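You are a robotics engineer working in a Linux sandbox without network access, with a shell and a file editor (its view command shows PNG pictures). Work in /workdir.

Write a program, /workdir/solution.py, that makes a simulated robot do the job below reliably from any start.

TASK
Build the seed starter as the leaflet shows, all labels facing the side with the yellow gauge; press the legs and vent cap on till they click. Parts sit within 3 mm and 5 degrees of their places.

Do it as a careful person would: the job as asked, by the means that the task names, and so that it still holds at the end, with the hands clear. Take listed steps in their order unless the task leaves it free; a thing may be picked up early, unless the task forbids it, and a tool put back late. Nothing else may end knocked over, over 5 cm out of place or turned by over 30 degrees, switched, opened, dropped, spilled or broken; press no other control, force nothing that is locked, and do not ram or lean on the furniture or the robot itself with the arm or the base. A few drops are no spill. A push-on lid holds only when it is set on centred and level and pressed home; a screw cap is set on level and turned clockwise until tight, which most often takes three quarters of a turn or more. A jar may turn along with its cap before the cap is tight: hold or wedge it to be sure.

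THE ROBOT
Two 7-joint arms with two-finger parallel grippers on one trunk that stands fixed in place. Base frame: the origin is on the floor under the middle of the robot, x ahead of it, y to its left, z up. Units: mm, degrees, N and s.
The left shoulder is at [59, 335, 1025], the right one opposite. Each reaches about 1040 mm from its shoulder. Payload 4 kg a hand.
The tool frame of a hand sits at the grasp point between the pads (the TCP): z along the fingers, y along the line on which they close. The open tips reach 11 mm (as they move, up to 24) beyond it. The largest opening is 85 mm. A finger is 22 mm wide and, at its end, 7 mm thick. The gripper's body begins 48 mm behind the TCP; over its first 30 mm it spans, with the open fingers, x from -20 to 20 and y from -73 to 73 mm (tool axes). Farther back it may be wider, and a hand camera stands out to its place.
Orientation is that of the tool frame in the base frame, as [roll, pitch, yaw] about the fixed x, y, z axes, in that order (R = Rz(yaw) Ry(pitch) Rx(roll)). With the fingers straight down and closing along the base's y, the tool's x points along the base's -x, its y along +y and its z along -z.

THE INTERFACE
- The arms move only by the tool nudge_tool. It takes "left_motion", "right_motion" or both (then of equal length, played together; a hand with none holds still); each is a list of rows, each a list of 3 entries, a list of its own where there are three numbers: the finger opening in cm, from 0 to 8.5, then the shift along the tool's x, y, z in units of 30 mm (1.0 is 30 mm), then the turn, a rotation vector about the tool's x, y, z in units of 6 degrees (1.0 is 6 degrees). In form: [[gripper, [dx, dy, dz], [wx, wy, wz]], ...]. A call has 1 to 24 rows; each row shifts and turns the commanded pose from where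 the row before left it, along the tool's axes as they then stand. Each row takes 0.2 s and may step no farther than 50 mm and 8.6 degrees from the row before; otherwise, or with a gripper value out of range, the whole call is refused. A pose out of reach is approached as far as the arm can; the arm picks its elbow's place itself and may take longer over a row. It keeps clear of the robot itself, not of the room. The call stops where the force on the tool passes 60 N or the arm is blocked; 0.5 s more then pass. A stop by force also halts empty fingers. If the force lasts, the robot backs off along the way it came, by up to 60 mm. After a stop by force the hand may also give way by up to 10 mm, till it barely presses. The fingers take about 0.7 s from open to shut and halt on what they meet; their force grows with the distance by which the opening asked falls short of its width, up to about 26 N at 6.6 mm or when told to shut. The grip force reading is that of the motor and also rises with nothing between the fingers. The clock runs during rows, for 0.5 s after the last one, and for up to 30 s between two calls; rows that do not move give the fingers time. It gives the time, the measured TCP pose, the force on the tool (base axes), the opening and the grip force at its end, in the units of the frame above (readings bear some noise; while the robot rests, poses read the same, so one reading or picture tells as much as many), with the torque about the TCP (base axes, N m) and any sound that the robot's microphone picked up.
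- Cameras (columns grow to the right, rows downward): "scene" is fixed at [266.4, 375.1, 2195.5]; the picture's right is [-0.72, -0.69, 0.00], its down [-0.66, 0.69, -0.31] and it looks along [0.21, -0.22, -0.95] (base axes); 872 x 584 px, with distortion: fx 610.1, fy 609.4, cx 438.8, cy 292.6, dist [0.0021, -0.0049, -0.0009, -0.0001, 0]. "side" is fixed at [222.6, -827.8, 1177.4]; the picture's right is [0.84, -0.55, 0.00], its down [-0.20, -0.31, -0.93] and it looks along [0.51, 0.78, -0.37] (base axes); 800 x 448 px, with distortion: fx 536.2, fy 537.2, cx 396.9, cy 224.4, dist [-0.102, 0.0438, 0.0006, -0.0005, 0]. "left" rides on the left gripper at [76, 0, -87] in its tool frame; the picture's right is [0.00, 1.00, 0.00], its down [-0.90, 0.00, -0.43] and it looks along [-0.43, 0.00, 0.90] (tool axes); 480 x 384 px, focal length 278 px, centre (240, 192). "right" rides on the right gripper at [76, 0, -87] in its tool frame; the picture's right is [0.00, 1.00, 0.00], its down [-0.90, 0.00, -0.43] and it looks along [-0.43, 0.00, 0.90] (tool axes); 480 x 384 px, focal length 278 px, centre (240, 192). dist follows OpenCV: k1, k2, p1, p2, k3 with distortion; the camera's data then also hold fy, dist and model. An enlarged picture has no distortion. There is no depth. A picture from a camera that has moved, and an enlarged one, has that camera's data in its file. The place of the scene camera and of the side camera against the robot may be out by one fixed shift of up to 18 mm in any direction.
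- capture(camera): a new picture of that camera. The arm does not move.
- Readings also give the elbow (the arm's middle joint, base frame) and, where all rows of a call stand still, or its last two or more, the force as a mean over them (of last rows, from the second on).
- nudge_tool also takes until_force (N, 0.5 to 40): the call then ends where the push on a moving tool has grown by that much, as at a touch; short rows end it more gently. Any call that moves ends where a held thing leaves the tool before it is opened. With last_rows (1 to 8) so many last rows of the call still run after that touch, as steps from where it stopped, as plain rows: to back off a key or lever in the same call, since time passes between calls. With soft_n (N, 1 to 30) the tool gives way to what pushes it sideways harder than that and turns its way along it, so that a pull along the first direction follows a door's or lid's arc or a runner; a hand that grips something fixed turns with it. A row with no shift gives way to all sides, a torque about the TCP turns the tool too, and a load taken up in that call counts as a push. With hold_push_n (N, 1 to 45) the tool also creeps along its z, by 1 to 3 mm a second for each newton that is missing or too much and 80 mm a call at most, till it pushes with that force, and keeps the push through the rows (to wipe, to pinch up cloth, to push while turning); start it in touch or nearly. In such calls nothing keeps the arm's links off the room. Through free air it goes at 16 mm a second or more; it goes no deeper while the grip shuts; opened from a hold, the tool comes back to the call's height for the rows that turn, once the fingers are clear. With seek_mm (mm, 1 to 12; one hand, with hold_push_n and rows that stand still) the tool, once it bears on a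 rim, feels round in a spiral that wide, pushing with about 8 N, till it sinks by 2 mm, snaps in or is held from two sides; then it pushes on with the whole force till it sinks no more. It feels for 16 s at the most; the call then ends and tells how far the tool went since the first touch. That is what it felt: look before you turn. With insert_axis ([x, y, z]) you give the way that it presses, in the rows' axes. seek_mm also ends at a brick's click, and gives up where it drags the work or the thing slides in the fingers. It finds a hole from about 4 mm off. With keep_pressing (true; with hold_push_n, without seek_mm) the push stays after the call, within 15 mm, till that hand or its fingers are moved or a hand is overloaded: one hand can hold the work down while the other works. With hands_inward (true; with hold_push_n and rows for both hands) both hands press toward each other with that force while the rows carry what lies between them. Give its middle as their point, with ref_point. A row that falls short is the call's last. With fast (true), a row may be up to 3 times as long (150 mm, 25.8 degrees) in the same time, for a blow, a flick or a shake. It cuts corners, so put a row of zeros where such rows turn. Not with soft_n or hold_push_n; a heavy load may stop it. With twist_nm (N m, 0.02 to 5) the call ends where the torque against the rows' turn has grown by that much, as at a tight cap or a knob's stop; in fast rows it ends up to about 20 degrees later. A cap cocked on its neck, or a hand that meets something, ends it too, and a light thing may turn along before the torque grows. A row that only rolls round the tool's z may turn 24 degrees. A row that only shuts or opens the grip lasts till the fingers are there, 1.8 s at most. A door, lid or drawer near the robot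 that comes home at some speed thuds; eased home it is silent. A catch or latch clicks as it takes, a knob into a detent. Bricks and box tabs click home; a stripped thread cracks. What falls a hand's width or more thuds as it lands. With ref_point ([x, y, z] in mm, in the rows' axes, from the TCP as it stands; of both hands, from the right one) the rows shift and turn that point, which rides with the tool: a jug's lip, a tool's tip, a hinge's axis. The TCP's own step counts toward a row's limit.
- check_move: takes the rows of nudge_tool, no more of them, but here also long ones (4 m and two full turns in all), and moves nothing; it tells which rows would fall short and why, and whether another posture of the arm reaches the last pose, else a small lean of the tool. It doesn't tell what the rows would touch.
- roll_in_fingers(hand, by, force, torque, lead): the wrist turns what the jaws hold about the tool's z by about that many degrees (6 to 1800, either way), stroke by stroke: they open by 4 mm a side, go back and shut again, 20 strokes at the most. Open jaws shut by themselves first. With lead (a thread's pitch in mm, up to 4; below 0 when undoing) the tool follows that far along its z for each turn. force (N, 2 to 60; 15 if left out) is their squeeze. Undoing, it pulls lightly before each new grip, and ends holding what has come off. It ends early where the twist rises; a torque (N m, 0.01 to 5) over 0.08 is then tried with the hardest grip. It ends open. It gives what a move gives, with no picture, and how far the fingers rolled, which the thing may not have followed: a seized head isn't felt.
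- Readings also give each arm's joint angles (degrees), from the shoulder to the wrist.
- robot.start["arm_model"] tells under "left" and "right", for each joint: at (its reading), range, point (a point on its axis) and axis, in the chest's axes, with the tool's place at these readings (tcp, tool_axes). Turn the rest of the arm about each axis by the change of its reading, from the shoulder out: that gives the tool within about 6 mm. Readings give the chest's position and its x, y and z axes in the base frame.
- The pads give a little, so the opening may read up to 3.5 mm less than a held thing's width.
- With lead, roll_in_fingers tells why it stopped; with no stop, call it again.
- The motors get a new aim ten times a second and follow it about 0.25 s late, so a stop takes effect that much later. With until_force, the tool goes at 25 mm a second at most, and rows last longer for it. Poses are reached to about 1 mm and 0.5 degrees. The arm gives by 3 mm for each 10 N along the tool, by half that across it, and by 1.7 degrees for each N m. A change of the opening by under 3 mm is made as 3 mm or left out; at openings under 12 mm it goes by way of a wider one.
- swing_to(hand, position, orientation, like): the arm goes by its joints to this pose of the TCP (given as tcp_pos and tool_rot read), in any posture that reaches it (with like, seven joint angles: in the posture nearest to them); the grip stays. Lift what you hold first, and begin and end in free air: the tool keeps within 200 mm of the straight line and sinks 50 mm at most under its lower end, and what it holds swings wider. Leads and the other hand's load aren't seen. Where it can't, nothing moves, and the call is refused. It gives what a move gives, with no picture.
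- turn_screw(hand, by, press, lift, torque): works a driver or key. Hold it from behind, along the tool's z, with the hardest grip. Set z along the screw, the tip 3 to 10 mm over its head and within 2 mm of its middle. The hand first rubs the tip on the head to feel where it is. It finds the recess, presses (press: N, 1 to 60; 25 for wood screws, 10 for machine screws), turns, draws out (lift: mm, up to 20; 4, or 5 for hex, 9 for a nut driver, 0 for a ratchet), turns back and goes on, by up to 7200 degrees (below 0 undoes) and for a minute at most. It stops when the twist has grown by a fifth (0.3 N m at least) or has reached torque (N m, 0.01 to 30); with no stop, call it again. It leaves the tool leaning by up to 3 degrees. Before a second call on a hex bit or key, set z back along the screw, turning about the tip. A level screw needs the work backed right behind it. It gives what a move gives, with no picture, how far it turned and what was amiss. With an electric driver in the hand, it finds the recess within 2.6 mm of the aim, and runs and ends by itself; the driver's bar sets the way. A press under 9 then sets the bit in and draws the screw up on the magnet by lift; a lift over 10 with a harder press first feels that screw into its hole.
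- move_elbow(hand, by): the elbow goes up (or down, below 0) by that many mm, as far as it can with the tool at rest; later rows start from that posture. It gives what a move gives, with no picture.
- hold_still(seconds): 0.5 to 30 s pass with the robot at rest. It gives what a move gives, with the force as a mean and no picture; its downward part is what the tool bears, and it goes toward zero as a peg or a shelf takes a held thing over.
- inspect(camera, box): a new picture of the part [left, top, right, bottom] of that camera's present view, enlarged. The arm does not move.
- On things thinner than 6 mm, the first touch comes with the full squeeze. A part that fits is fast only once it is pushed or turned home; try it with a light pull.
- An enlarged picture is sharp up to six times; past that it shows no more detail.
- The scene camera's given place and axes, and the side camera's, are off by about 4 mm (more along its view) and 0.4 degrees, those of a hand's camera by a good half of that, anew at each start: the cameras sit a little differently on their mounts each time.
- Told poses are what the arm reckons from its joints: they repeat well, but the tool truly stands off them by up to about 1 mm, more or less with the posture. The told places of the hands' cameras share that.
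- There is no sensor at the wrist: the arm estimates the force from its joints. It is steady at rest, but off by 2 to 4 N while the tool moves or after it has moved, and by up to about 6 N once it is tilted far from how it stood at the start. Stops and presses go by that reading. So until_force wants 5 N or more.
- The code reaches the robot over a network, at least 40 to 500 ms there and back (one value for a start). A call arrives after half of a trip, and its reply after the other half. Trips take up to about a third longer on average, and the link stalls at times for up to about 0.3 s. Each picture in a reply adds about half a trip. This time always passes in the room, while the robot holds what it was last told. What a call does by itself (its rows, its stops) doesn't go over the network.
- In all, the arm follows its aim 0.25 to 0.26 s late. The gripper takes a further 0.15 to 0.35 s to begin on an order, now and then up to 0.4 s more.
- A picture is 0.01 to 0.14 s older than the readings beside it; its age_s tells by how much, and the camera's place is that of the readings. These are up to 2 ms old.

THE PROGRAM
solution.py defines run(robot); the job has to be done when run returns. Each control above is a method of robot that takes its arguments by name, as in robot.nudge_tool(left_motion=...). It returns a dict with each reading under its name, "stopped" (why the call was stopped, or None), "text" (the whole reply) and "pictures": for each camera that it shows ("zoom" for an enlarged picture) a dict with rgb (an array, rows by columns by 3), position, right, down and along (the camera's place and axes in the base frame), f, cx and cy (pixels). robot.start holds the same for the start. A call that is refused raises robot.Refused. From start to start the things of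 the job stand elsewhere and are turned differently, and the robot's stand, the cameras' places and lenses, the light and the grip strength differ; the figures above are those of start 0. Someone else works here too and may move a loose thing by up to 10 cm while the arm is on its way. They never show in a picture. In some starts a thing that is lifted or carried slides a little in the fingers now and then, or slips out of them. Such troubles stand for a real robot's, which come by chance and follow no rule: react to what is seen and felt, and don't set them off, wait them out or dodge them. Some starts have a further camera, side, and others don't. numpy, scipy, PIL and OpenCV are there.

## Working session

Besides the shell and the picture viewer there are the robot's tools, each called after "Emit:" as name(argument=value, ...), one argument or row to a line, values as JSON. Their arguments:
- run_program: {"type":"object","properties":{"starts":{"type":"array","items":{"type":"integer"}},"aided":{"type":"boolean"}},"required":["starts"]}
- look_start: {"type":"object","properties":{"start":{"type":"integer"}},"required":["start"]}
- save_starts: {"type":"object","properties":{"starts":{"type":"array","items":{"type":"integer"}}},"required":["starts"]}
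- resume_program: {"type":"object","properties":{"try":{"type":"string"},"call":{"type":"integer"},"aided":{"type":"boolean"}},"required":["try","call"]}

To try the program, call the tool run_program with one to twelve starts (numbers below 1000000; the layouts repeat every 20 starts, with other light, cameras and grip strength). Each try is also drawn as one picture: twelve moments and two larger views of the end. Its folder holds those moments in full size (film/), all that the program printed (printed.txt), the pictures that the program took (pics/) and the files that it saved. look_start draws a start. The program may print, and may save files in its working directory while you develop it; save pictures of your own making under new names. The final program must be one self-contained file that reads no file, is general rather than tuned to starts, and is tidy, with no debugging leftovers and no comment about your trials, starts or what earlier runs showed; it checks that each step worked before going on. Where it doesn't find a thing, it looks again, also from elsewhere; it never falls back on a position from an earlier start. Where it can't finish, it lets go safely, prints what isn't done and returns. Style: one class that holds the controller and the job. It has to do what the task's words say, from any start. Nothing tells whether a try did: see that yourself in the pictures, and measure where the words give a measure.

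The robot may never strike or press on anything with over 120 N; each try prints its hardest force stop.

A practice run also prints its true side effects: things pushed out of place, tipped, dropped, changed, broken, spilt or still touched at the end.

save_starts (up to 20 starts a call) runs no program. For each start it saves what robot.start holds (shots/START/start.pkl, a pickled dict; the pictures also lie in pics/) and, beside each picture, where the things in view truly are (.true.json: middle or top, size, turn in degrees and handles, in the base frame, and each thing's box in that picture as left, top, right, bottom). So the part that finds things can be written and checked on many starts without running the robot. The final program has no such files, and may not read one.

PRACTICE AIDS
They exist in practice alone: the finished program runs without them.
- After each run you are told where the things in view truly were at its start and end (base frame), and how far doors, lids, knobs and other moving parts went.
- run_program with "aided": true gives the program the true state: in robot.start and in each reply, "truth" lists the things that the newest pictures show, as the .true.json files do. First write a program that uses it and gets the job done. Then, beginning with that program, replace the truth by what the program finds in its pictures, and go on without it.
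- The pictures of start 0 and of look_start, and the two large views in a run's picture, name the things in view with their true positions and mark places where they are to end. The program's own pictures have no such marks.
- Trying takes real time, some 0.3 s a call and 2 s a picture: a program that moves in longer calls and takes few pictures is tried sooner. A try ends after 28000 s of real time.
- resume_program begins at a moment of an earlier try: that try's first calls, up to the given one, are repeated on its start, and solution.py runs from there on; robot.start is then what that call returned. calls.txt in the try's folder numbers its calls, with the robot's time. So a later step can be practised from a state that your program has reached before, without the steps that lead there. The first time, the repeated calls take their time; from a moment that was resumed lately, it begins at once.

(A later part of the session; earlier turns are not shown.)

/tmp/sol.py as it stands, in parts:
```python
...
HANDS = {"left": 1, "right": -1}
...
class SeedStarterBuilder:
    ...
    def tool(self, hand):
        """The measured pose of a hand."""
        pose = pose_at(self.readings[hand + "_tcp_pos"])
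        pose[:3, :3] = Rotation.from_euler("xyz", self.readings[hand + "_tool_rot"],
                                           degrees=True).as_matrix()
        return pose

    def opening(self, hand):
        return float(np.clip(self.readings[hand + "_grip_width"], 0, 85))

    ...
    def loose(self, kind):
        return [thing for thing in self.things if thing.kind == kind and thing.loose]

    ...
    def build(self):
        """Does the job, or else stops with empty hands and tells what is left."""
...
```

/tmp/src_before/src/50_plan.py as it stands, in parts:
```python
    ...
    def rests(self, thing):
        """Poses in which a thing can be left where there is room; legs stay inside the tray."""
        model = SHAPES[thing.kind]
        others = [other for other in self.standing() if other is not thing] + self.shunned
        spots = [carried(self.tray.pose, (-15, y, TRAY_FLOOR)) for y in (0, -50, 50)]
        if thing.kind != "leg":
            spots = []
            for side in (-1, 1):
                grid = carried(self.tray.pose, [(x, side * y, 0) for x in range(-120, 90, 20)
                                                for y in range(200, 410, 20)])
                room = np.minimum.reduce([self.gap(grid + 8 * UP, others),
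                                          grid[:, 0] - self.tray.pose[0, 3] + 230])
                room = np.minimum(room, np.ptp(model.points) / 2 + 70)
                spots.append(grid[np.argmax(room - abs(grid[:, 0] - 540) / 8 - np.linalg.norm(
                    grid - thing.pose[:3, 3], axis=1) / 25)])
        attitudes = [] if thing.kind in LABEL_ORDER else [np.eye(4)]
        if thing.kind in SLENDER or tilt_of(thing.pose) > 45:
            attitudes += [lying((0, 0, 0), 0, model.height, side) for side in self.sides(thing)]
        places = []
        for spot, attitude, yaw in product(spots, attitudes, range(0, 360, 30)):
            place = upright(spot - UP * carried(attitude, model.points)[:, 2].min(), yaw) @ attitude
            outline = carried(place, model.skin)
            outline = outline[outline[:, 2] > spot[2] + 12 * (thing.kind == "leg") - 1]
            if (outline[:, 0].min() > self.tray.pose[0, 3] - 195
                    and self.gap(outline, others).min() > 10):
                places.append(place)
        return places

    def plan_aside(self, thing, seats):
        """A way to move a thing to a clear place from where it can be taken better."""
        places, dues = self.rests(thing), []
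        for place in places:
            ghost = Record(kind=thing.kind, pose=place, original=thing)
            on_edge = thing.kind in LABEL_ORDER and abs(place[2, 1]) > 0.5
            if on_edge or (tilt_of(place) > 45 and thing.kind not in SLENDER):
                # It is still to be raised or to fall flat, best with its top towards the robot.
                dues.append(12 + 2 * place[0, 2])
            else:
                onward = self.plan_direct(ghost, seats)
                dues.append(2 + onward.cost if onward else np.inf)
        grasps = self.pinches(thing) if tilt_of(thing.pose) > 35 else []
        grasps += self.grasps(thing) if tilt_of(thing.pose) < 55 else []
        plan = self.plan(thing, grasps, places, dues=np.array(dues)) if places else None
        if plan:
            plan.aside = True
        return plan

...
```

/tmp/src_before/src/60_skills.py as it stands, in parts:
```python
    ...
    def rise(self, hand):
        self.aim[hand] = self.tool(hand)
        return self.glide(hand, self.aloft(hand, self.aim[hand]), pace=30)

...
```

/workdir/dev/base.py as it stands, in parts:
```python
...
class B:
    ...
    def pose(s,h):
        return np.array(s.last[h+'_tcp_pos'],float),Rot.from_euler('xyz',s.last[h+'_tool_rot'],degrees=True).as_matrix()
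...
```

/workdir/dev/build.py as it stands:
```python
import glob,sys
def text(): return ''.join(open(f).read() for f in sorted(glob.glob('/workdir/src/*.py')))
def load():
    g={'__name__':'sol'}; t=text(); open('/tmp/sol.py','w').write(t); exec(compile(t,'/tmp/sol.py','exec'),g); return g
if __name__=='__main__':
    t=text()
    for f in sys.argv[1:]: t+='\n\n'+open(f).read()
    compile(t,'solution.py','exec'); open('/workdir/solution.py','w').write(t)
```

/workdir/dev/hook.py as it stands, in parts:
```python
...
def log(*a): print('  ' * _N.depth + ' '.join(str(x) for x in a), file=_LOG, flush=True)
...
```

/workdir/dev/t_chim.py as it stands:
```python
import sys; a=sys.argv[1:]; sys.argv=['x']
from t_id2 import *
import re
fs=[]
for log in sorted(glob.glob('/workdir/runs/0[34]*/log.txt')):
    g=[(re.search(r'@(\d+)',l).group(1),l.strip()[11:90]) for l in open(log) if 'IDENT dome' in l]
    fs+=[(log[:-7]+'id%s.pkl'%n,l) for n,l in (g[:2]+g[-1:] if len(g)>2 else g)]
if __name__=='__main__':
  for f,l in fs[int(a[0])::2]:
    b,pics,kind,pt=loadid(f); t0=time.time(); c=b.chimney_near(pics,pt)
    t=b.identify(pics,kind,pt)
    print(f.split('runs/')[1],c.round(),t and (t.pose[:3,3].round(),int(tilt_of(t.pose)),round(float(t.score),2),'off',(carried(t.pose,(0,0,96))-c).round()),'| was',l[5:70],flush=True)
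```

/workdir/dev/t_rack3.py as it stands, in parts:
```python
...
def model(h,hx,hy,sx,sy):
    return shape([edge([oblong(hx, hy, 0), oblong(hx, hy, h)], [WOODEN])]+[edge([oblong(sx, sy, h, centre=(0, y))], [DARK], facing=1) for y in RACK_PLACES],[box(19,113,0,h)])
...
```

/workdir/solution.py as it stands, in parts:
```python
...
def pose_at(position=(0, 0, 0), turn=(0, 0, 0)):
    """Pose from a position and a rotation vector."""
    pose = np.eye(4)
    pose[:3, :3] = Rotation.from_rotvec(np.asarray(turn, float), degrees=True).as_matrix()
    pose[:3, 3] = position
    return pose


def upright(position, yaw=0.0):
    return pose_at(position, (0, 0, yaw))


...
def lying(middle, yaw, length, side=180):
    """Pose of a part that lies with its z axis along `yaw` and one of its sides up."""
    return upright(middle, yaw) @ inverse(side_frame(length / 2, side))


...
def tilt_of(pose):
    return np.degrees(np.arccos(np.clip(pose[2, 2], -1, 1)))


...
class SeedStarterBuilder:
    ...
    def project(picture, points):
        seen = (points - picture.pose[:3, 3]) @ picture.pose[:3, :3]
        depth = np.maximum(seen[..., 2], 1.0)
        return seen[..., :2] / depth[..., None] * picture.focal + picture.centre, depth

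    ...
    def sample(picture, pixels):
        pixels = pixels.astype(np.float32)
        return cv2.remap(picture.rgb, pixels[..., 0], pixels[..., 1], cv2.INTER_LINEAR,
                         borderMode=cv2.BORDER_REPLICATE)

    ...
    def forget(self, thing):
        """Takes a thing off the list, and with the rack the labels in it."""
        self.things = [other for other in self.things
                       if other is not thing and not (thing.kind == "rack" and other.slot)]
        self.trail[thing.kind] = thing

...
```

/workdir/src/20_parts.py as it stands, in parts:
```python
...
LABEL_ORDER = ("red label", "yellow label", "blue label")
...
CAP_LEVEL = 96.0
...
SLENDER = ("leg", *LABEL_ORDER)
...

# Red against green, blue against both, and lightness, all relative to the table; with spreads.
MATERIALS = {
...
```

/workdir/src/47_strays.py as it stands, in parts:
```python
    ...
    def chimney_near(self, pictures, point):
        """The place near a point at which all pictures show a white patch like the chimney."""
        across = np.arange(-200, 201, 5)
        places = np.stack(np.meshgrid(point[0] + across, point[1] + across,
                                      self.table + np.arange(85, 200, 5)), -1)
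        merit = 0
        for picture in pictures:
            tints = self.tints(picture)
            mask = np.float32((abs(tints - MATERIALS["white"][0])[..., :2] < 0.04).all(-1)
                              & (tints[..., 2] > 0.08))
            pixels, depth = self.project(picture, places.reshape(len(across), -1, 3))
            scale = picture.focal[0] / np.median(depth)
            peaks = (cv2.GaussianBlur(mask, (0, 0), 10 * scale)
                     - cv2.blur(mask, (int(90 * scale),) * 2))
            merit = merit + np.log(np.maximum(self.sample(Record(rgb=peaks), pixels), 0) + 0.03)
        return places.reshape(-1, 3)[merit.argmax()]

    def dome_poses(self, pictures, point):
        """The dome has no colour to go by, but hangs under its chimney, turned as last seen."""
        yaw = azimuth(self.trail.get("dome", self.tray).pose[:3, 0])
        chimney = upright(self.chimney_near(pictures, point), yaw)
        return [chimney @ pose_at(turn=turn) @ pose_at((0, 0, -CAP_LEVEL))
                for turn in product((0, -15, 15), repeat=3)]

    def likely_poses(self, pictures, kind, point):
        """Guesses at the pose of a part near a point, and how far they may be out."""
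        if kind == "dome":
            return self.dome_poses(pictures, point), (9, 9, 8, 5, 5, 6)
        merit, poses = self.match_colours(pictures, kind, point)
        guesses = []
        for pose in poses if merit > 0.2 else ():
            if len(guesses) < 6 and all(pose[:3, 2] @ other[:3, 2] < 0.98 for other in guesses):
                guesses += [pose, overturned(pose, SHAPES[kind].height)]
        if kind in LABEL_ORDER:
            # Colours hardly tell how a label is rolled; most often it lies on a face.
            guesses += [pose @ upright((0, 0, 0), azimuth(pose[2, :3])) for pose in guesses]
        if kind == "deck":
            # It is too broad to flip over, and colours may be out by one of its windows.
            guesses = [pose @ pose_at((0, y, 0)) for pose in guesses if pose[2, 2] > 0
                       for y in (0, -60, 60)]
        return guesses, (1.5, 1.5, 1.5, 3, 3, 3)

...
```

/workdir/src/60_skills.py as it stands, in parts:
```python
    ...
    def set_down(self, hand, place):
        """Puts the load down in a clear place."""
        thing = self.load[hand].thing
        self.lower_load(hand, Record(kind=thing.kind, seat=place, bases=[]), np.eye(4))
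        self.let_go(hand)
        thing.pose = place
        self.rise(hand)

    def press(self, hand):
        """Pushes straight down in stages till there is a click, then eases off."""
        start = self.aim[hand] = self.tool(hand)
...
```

```bash
cd /workdir && python - <<'EOF'
p='src/47_strays.py'; s=open(p).read()
old=s[s.index("    def dome_poses("):s.index("    def likely_poses(")]
s=s.replace(old,'')
s=s.replace('''            return self.dome_poses(pictures, point), (9, 9, 8, 5, 5, 6)
''','''            # It has no colour to go by, but hangs under its chimney.
            chimney = self.chimney_near(pictures, point)
            return [pose_at(chimney, (x, y, 0)) @ upright((0, 0, -CAP_LEVEL), yaw) for x, y, yaw in
                    product((0, -15, 15), (0, -15, 15), range(0, 180, 20))], (7, 7, 8, 5, 5, 6)
''')
s=s.replace('''        merit = 0
        for picture in pictures:
            tints = self.tints(picture)
''','''        places = places.reshape(len(across), -1, 3)
        merit = -np.linalg.norm((places - point)[..., :2], axis=-1) / 70
        for picture in pictures:
            tints = self.tints(picture)
''').replace("self.project(picture, places.reshape(len(across), -1, 3))","self.project(picture, places)")
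s=s.replace("merit = merit + np.log(np.maximum(self.sample(Record(rgb=peaks), pixels), 0) + 0.03)","merit += np.log(np.maximum(self.sample(Record(rgb=peaks), pixels), 0) + 0.03)")
open(p,'w').write(s)

p='src/50_plan.py'; s=open(p).read()
old='''            attitudes += [lying((0, 0, 0), 0, model.height, side) for side in self.sides(thing)]
'''
new='''            # A label cannot be laid flat from a grip on its faces, but falls if it is left tipped.
            sides = (0, 75, 105, 180, 255, 285) if thing.kind in LABEL_ORDER else self.sides(thing)
            attitudes += [lying((0, 0, 0), 0, model.height, side) for side in sides]
'''
assert old in s; s=s.replace(old,new)
old='''            on_edge = thing.kind in LABEL_ORDER and abs(place[2, 1]) > 0.5
            if on_edge or (tilt_of(place) > 45 and thing.kind not in SLENDER):
'''
new='''            if on_edge(ghost) or (tilt_of(place) > 45 and thing.kind not in SLENDER):
'''
assert old in s; s=s.replace(old,new); open(p,'w').write(s)

p='src/20_parts.py'; s=open(p).read()
old='''# Red against green, blue against both'''
new='''def on_edge(thing):
    return thing.kind in LABEL_ORDER and abs(thing.pose[2, 1]) > 0.5


# Red against green, blue against both'''
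s=s.replace(old,new); open(p,'w').write(s)

p='src/60_skills.py'; s=open(p).read()
old='''        thing.pose = place
        self.rise(hand)
'''
new='''        thing.pose = place
        self.rise(hand)
        if on_edge(thing):
            self.forget(thing)
'''
assert old in s; s=s.replace(old,new); open(p,'w').write(s)
EOF
awk 'length>100' src/*.py
cd dev; (python t_chim.py 0 > /tmp/a.txt 2>&1 & python t_chim.py 1 > /tmp/b.txt 2>&1; wait); cat /tmp/a.txt /tmp/b.txt | sort | sed 's/array//g' | cut -c1-100; cat mkresume.py; ls ../runs/040_start13/state*.pkl ../runs/040_start8/state*.pkl ../runs/040_start11/state*.pkl | tr '\n' ' ' | sed 's/\.\.\/runs\/040_//g'
```

```text
039_start0/id629.pkl [690.  89. 906.] (([703.,  66., 813.]), 19, 0.75, 'off', ([-1.,  6., -3.])) | w
039_start1/id537.pkl [612.   6. 890.] (([611.,   9., 802.]), 2, 0.81, 'off', ([-3.,  7.,  7.])) | wa
039_start12/id557.pkl [621. 265. 866.] (([640., 246., 779.]), 18, 0.78, 'off', ([-4., -1.,  5.])) | 
039_start18/id693.pkl [595. 313. 875.] (([598., 288., 771.]), 15, 0.71, 'off', ([  2.,   1., -11.]))
039_start5/id1003.pkl [533.  83. 880.] (([548.,  54., 797.]), 23, 0.8, 'off', ([-6.,  3.,  5.])) | w
039_start5/id576.pkl [532.  83. 880.] (([548.,  54., 797.]), 23, 0.77, 'off', ([-5.,  3.,  5.])) | w
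039_start5/id616.pkl [532.  83. 880.] (([548.,  54., 797.]), 23, 0.78, 'off', ([-5.,  3.,  4.])) | w
039_start9/id653.pkl [485. 119. 880.] (([502., 108., 792.]), 12, 0.79, 'off', ([0., 3., 6.])) | was 
039_start9/id692.pkl [485. 114. 890.] (([501., 107., 792.]), 12, 0.75, 'off', ([ 0.,  7., -4.])) | w
040_start11/id634.pkl [647. 234. 882.] (([636., 210., 782.]), 18, 0.81, 'off', ([ 1.,  4., -9.])) | 
040_start11/id655.pkl [645. 234. 877.] (([635., 211., 782.]), 18, 0.79, 'off', ([ 3.,  4., -4.])) | 
040_start11/id868.pkl [648. 234. 877.] (([636., 210., 781.]), 18, 0.8, 'off', ([ 0.,  4., -4.])) | w
040_start14/id738.pkl [626.  -6. 900.] (([644., -34., 811.]), 25, 0.83, 'off', ([-4.,  8., -2.])) | 
040_start14/id758.pkl [607.  27. 880.] (([635.,  12., 787.]), 20, 0.81, 'off', ([ 1.,  7., -3.])) | 
040_start16/id569.pkl [667. 234. 865.] (([673., 216., 780.]), 16, 0.81, 'off', ([-9.,  6.,  6.])) | 
040_start17/id581.pkl [444. 181. 855.] (([452., 165., 774.]), 16, 0.84, 'off', ([-8.,  6., 11.])) | 
040_start4/id628.pkl [639. 226. 885.] (([626., 216., 792.]), 14, 0.78, 'off', ([ 1.,  9., -0.])) | w
040_start5/id636.pkl [559.  71. 890.] (([561.,  69., 799.]), 3, 0.79, 'off', ([2., 5., 4.])) | was (
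040_start8/id1027.pkl [596. 207. 891.] (([590., 173., 795.]), 23, 0.81, 'off', ([ 5.,  3., -7.])) | 
040_start8/id596.pkl [601. 202. 886.] (([590., 173., 795.]), 23, 0.79, 'off', ([ 0.,  8., -2.])) | w
040_start8/id639.pkl [596. 207. 886.] (([590., 173., 795.]), 23, 0.78, 'off', ([ 5.,  3., -3.])) | w
# mkresume.py try call [extra.py]: solution.py that goes on from the state saved at that call
import sys,base64,pickle,subprocess,zlib
tr,call=sys.argv[1],sys.argv[2]
blob=base64.b64encode(zlib.compress(open(f'/workdir/runs/{tr}/state{call}.pkl','rb').read())).decode()
extra=open(sys.argv[3]).read() if len(sys.argv)>3 else 'def _go(b): _B.prepare = lambda s: None; b.build()\n'
open('/tmp/res.py','w').write(f'''
import base64, zlib
_STATE = pickle.loads(zlib.decompress(base64.b64decode("{blob}")))
{extra}
def _run(robot):
    b = object.__new__(_B); vars(b).update(_STATE); b.robot = _Count(robot); _N.calls = {call}
    b.readings = b.robot.hold_still(seconds=0.5)
    for k, v in _DEFAULTS().items():
        if not hasattr(b, k): setattr(b, k, v)
    b.lens = {{hand: b.capture(hand) for hand in HANDS}}
    _go(b)
def _DEFAULTS(): return dict(steps=[], tried=[])
''')
subprocess.run(['python','/workdir/dev/build.py','/workdir/dev/hook.py','/tmp/res.py'],check=True)
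start11/state125.pkl start11/state180.pkl start11/state238.pkl start11/state290.pkl start11/state309.pkl start11/state330.pkl start11/state350.pkl start11/state370.pkl start11/state391.pkl start11/state413.pkl start11/state468.pkl start11/state48.pkl start11/state485.pkl start11/state504.pkl start11/state551.pkl start11/state569.pkl start11/state609.pkl start11/state85.pkl start13/state123.pkl start13/state175.pkl start13/state229.pkl start13/state252.pkl start13/state275.pkl start13/state294.pkl start13/state312.pkl start13/state333.pkl start13/state355.pkl start13/state377.pkl start13/state450.pkl start13/state468.pkl start13/state47.pkl start13/state486.pkl start13/state506.pkl start13/state529.pkl start13/state88.pkl start8/state136.pkl start8/state187.pkl start8/state237.pkl start8/state265.pkl start8/state289.pkl start8/state308.pkl start8/state328.pkl start8/state348.pkl start8/state367.pkl start8/state388.pkl start8/state441.pkl start8/state45.pkl start8/state459.pkl start8/state477.pkl start8/state498.pkl start8/state515.pkl start8/state574.pkl start8/state82.pkl 
```

```bash
cd /workdir && cp runs/040_start13/state529.pkl runs/040_start13/state587.pkl && cat > dev/x_edge.py <<'EOF'
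def _go(b):
    b.aim = {h: b.tool(h) for h in HANDS}; b.parked['right'] = False
    b.grip = {h: b.opening(h) for h in HANDS}
    for t in b.loose('blue label'):
        b.forget(t); t.slot = None; t.pose = lying((736, -150, 750), 180, 80, 90)
    _B.prepare = lambda s: None; b.build()
EOF
python dev/mkresume.py 040_start13 587 dev/x_edge.py
```

```text
(no output)
```

Emit:
resume_program(
  try="040_start13",
  call=587,
  aided=true,
)

```text
start 13: the program ran to its end; ended at 1946 s after 323 calls; force stops 0; side effects: none; picture: runs/041_start13/film.png
truly, at the start (base frame, mm): pot deck middle [872.0, -328.0, 760.0], turned -41.0 degrees; sown pot middle [633.0, 467.0, 770.0], turned 4.0 degrees; sown pot middle [547.0, 368.0, 770.0], turned -91.0 degrees; sown pot middle [646.0, 281.0, 770.0], turned 19.0 degrees; sown pot middle [772.0, 292.0, 770.0], turned -167.0 degrees; sown pot middle [561.0, 558.0, 770.0], turned 42.0 degrees; sown pot middle [563.0, 149.0, 770.0], turned -63.0 degrees; red pot label middle [644.0, -274.0, 786.0], turned -89.0 degrees; yellow pot label middle [642.0, -160.0, 786.0], turned -89.0 degrees; blue pot label middle [643.0, -236.0, 786.0], turned -89.0 degrees; red pot label middle [642.0, -198.0, 786.0], turned -89.0 degrees; yellow pot label middle [645.0, -312.0, 786.0], turned -89.0 degrees; blue pot label middle [646.0, -350.0, 786.0], turned -89.0 degrees; humidity dome middle [837.0, 462.0, 794.0], turned 91.0 degrees; deck leg middle [544.0, -90.0, 748.0], turned 118.0 degrees; deck leg middle [544.0, 59.0, 748.0], turned -159.0 degrees
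truly, at the end (base frame, mm): pot deck middle [717.0, 69.0, 777.0], turned 90.0 degrees; sown pot middle [682.0, 68.0, 774.0], turned -90.0 degrees; sown pot middle [681.0, 129.0, 774.0], turned -90.0 degrees; sown pot middle [752.0, 129.0, 776.0], turned 90.0 degrees; sown pot middle [752.0, 9.0, 776.0], turned 90.0 degrees; sown pot middle [682.0, 8.0, 775.0], turned -90.0 degrees; sown pot middle [752.0, 69.0, 776.0], turned -90.0 degrees; red pot label middle [639.0, -275.0, 786.0], turned -90.0 degrees; yellow pot label middle [712.0, 70.0, 806.0], turned -92.0 degrees; blue pot label middle [684.0, 9.0, 812.0], turned -91.0 degrees; red pot label middle [695.0, -189.0, 755.0], turned -89.0 degrees; yellow pot label middle [726.0, 67.0, 809.0], turned -92.0 degrees; blue pot label middle [640.0, -351.0, 786.0], turned -90.0 degrees; humidity dome middle [699.0, 68.0, 828.0], turned 90.0 degrees; deck leg middle [766.0, -33.0, 769.0], turned -1.0 degrees; deck leg middle [714.0, -31.0, 752.0], turned -110.0 degrees
Failed in gripping the dome. Not in place: dome, cap.
```

```bash
cd /workdir && cp dev/solution_final1.py solution.py; grep "IDENT\|FAIL\|GAVE\|HEARD\|> pick\|hand_over\|tick_off" runs/041*/log.txt | cut -c1-170
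```

```text
    IDENT blue label @602 ('[642.1 -237.7 745.5 | yaw 0.1 tilt 3.2]', 0.95)
  > pick blue label[642.1 -237.7 745.5 | yaw 0.1 tilt 3.2] plan(right cost 0.5 lean 20 w 2.2 play 16 drop 0) [679.8 8.9 773.0 | yaw -0.4 tilt 0.0] @602 t=1164
    > tick_off blue label[678.4 6.3 772.4 | yaw 0.3 tilt 0.2] blue label[679.1 10.2 773.0 | yaw -0.1 tilt 0.0] @622 t=1208
  > pick dome[837.7 462.6 738.0 | yaw 1.0 tilt 0.6] plan(left cost 0.6 lean 30 w 30 play 16 drop 0) [716.7 69.6 791.5 | yaw -0.2 tilt 0.0] @622 t=1208
  > pick dome[717.6 74.7 797.9 | yaw 0.1 tilt 1.5] plan(left cost 0.3 lean 20 w 30 play 16 drop 0) [716.7 69.6 791.5 | yaw -0.2 tilt 0.0] @674 t=1325
    FAIL gripping the dome
    IDENT dome @690 ('[715.8 69.2 778.0 | yaw 0.2 tilt 17.7]', 0.79)
  > pick dome[715.8 69.2 778.0 | yaw 0.2 tilt 17.7] plan(left cost 0.3 lean 20 w 30 play 16 drop 0) [716.7 69.6 791.5 | yaw -0.2 tilt 0.0] @690 t=1356
  > pick dome[718.8 73.8 798.2 | yaw -0.1 tilt 1.9] plan(left cost 0.3 lean 20 w 30 play 16 drop 0) [716.1 69.4 791.5 | yaw -0.0 tilt 0.0] @715 t=1432
    FAIL gripping the dome
    IDENT dome @731 ('[715.2 68.7 777.5 | yaw 179.9 tilt 17.5]', 0.78)
  > pick dome[715.2 68.7 777.5 | yaw 179.9 tilt 17.5] plan(left cost 0.3 lean 20 w 30 play 16 drop 0) [716.1 69.4 791.5 | yaw -0.0 tilt 0.0] @731 t=1461
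    FAIL seeing the dome on its seat
    IDENT dome @764 ('[715.9 68.0 777.7 | yaw 0.0 tilt 18.5]', 0.87)
  > pick dome[715.9 68.0 777.7 | yaw 0.0 tilt 18.5] plan(left cost 0.3 lean 20 w 30 play 16 drop 0) [716.2 69.5 791.5 | yaw -0.1 tilt 0.0] @764 t=1553
  > pick dome[722.3 63.9 780.5 | yaw 0.3 tilt 1.2] plan(left cost 0.3 lean 20 w 30 play 16 drop 0) [716.0 69.3 791.5 | yaw -0.0 tilt 0.0] @787 t=1631
    FAIL gripping the dome
    IDENT dome @804 ('[715.4 67.7 777.5 | yaw 0.4 tilt 18.3]', 0.83)
  > pick dome[715.4 67.7 777.5 | yaw 0.4 tilt 18.3] plan(left cost 0.3 lean 20 w 30 play 16 drop 0) [716.0 69.3 791.5 | yaw -0.0 tilt 0.0] @804 t=1658
  > pick dome[718.2 73.2 797.9 | yaw -0.1 tilt 1.8] plan(left cost 0.3 lean 20 w 30 play 16 drop 0) [716.0 69.2 791.5 | yaw -0.0 tilt 0.0] @827 t=1737
    FAIL gripping the dome
    IDENT dome @844 ('[714.7 67.2 777.0 | yaw -0.3 tilt 17.9]', 0.78)
  > pick dome[714.7 67.2 777.0 | yaw -0.3 tilt 17.9] plan(left cost 0.3 lean 20 w 30 play 16 drop 0) [716.0 69.2 791.5 | yaw -0.0 tilt 0.0] @844 t=1764
  > pick dome[718.5 70.8 798.1 | yaw -0.1 tilt 2.7] plan(left cost 0.3 lean 20 w 30 play 16 drop 0) [715.6 69.7 791.5 | yaw -0.1 tilt 0.0] @867 t=1836
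    FAIL gripping the dome
    IDENT dome @884 ('[716.3 69.7 777.9 | yaw 0.1 tilt 18.5]', 0.87)
  > pick dome[716.3 69.7 777.9 | yaw 0.1 tilt 18.5] plan(left cost 0.3 lean 20 w 30 play 16 drop 0) [715.6 69.7 791.5 | yaw -0.1 tilt 0.0] @884 t=1864
GAVE UP dome gripping the dome
```

```bash
cd /workdir && ls && ls dev | head -80 && wc -l src/*.py && cmp solution.py dev/solution_final1.py && echo same
```

```text
data
dev
pics
runs
shots
solution.py
src
start0
ba.py
base.py
build.py
colors.py
dimlib.py
dims.py
dims2.py
dims3.py
dims4.py
env.py
ev.sh
gripview.py
hook.py
last.sh
mkresume.py
mont.py
ortho.py
refine.py
solution_029.py
solution_final1.py
sub.py
t_cap.py
t_cap2.py
t_chim.py
t_chim2.py
t_dome.py
t_dome2.py
t_feat.py
t_id.py
t_id2.py
t_id3.py
t_id4.py
t_id5.py
t_inhand.py
t_legs.py
t_none.py
t_ph2.py
t_phantom.py
t_plan.py
t_press.py
t_rack2.py
t_rack3.py
t_refit.py
t_scene.py
t_slide.py
t_stock.py
timeline.py
x_cap.py
x_dome.py
x_drop.py
x_drop2.py
x_edge.py
x_few.py
x_flat.py
x_lab.py
x_survey.py
   135 src/10_head.py
   292 src/20_parts.py
   247 src/30_class.py
   269 src/40_vision.py
   270 src/45_survey.py
   251 src/47_strays.py
   262 src/50_plan.py
   451 src/60_skills.py
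  2177 total
same
```

```bash
cd /workdir && cat dev/build.py && cat dev/x_drop2.py
```

```text
import glob,sys
def text(): return ''.join(open(f).read() for f in sorted(glob.glob('/workdir/src/*.py')))
def load():
    g={'__name__':'sol'}; t=text(); open('/tmp/sol.py','w').write(t); exec(compile(t,'/tmp/sol.py','exec'),g); return g
if __name__=='__main__':
    t=text()
    for f in sys.argv[1:]: t+='\n\n'+open(f).read()
    compile(t,'solution.py','exec'); open('/workdir/solution.py','w').write(t)
# drops chosen parts part-way through their first carry
_D = Record(todo=None, carrying=False)
_carry = _B.carry
def _carry2(self, hand, goal):
    if _D.todo is None:
        seed = int(abs(sum(self.robot.start['left_tcp_pos'])) * 10); rng = np.random.default_rng(seed)
        _D.todo = {'red label': [0, rng.uniform(0.01, 0.06)], 'blue label': [1, rng.uniform(0.03, 0.25)], 'dome': [0, rng.uniform(0.55, 0.9)]}
        if seed % 2: _D.todo['deck'] = [0, rng.uniform(0.6, 0.9)]
        log('INJECT', _D.todo)
    load = self.load[hand]; kind = load.thing.kind
    far = np.linalg.norm((goal - self.aim[hand])[:2, 3]) > 100
    if far and kind in _D.todo:
        _D.todo[kind][0] -= 1
        if _D.todo[kind][0] < 0: _D.carrying = _D.todo.pop(kind)[1]
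    return _carry(self, hand, goal)
_B.carry = _carry2
_follow = _B.follow
def _follow2(self, hand, poses, **k):
    if not _D.carrying: return _follow(self, hand, poses, **k)
    share, _D.carrying = _D.carrying, False
    way = np.cumsum([0] + [np.linalg.norm((a - b)[:2, 3]) for a, b in zip(poses, poses[1:])])
    if not _follow(self, hand, poses[:int(np.searchsorted(way, share * way[-1])) + 1]): return False
    load = self.load[hand]
    log('DROPPED', load.thing.kind, '%.2f' % share, P(self.tool(hand) @ load.hold), '@%d' % _N.calls)
    self.set_grip(hand, max(load.width + 6, 12)); self.set_grip(hand, 0)
    return False
_B.follow = _follow2
```

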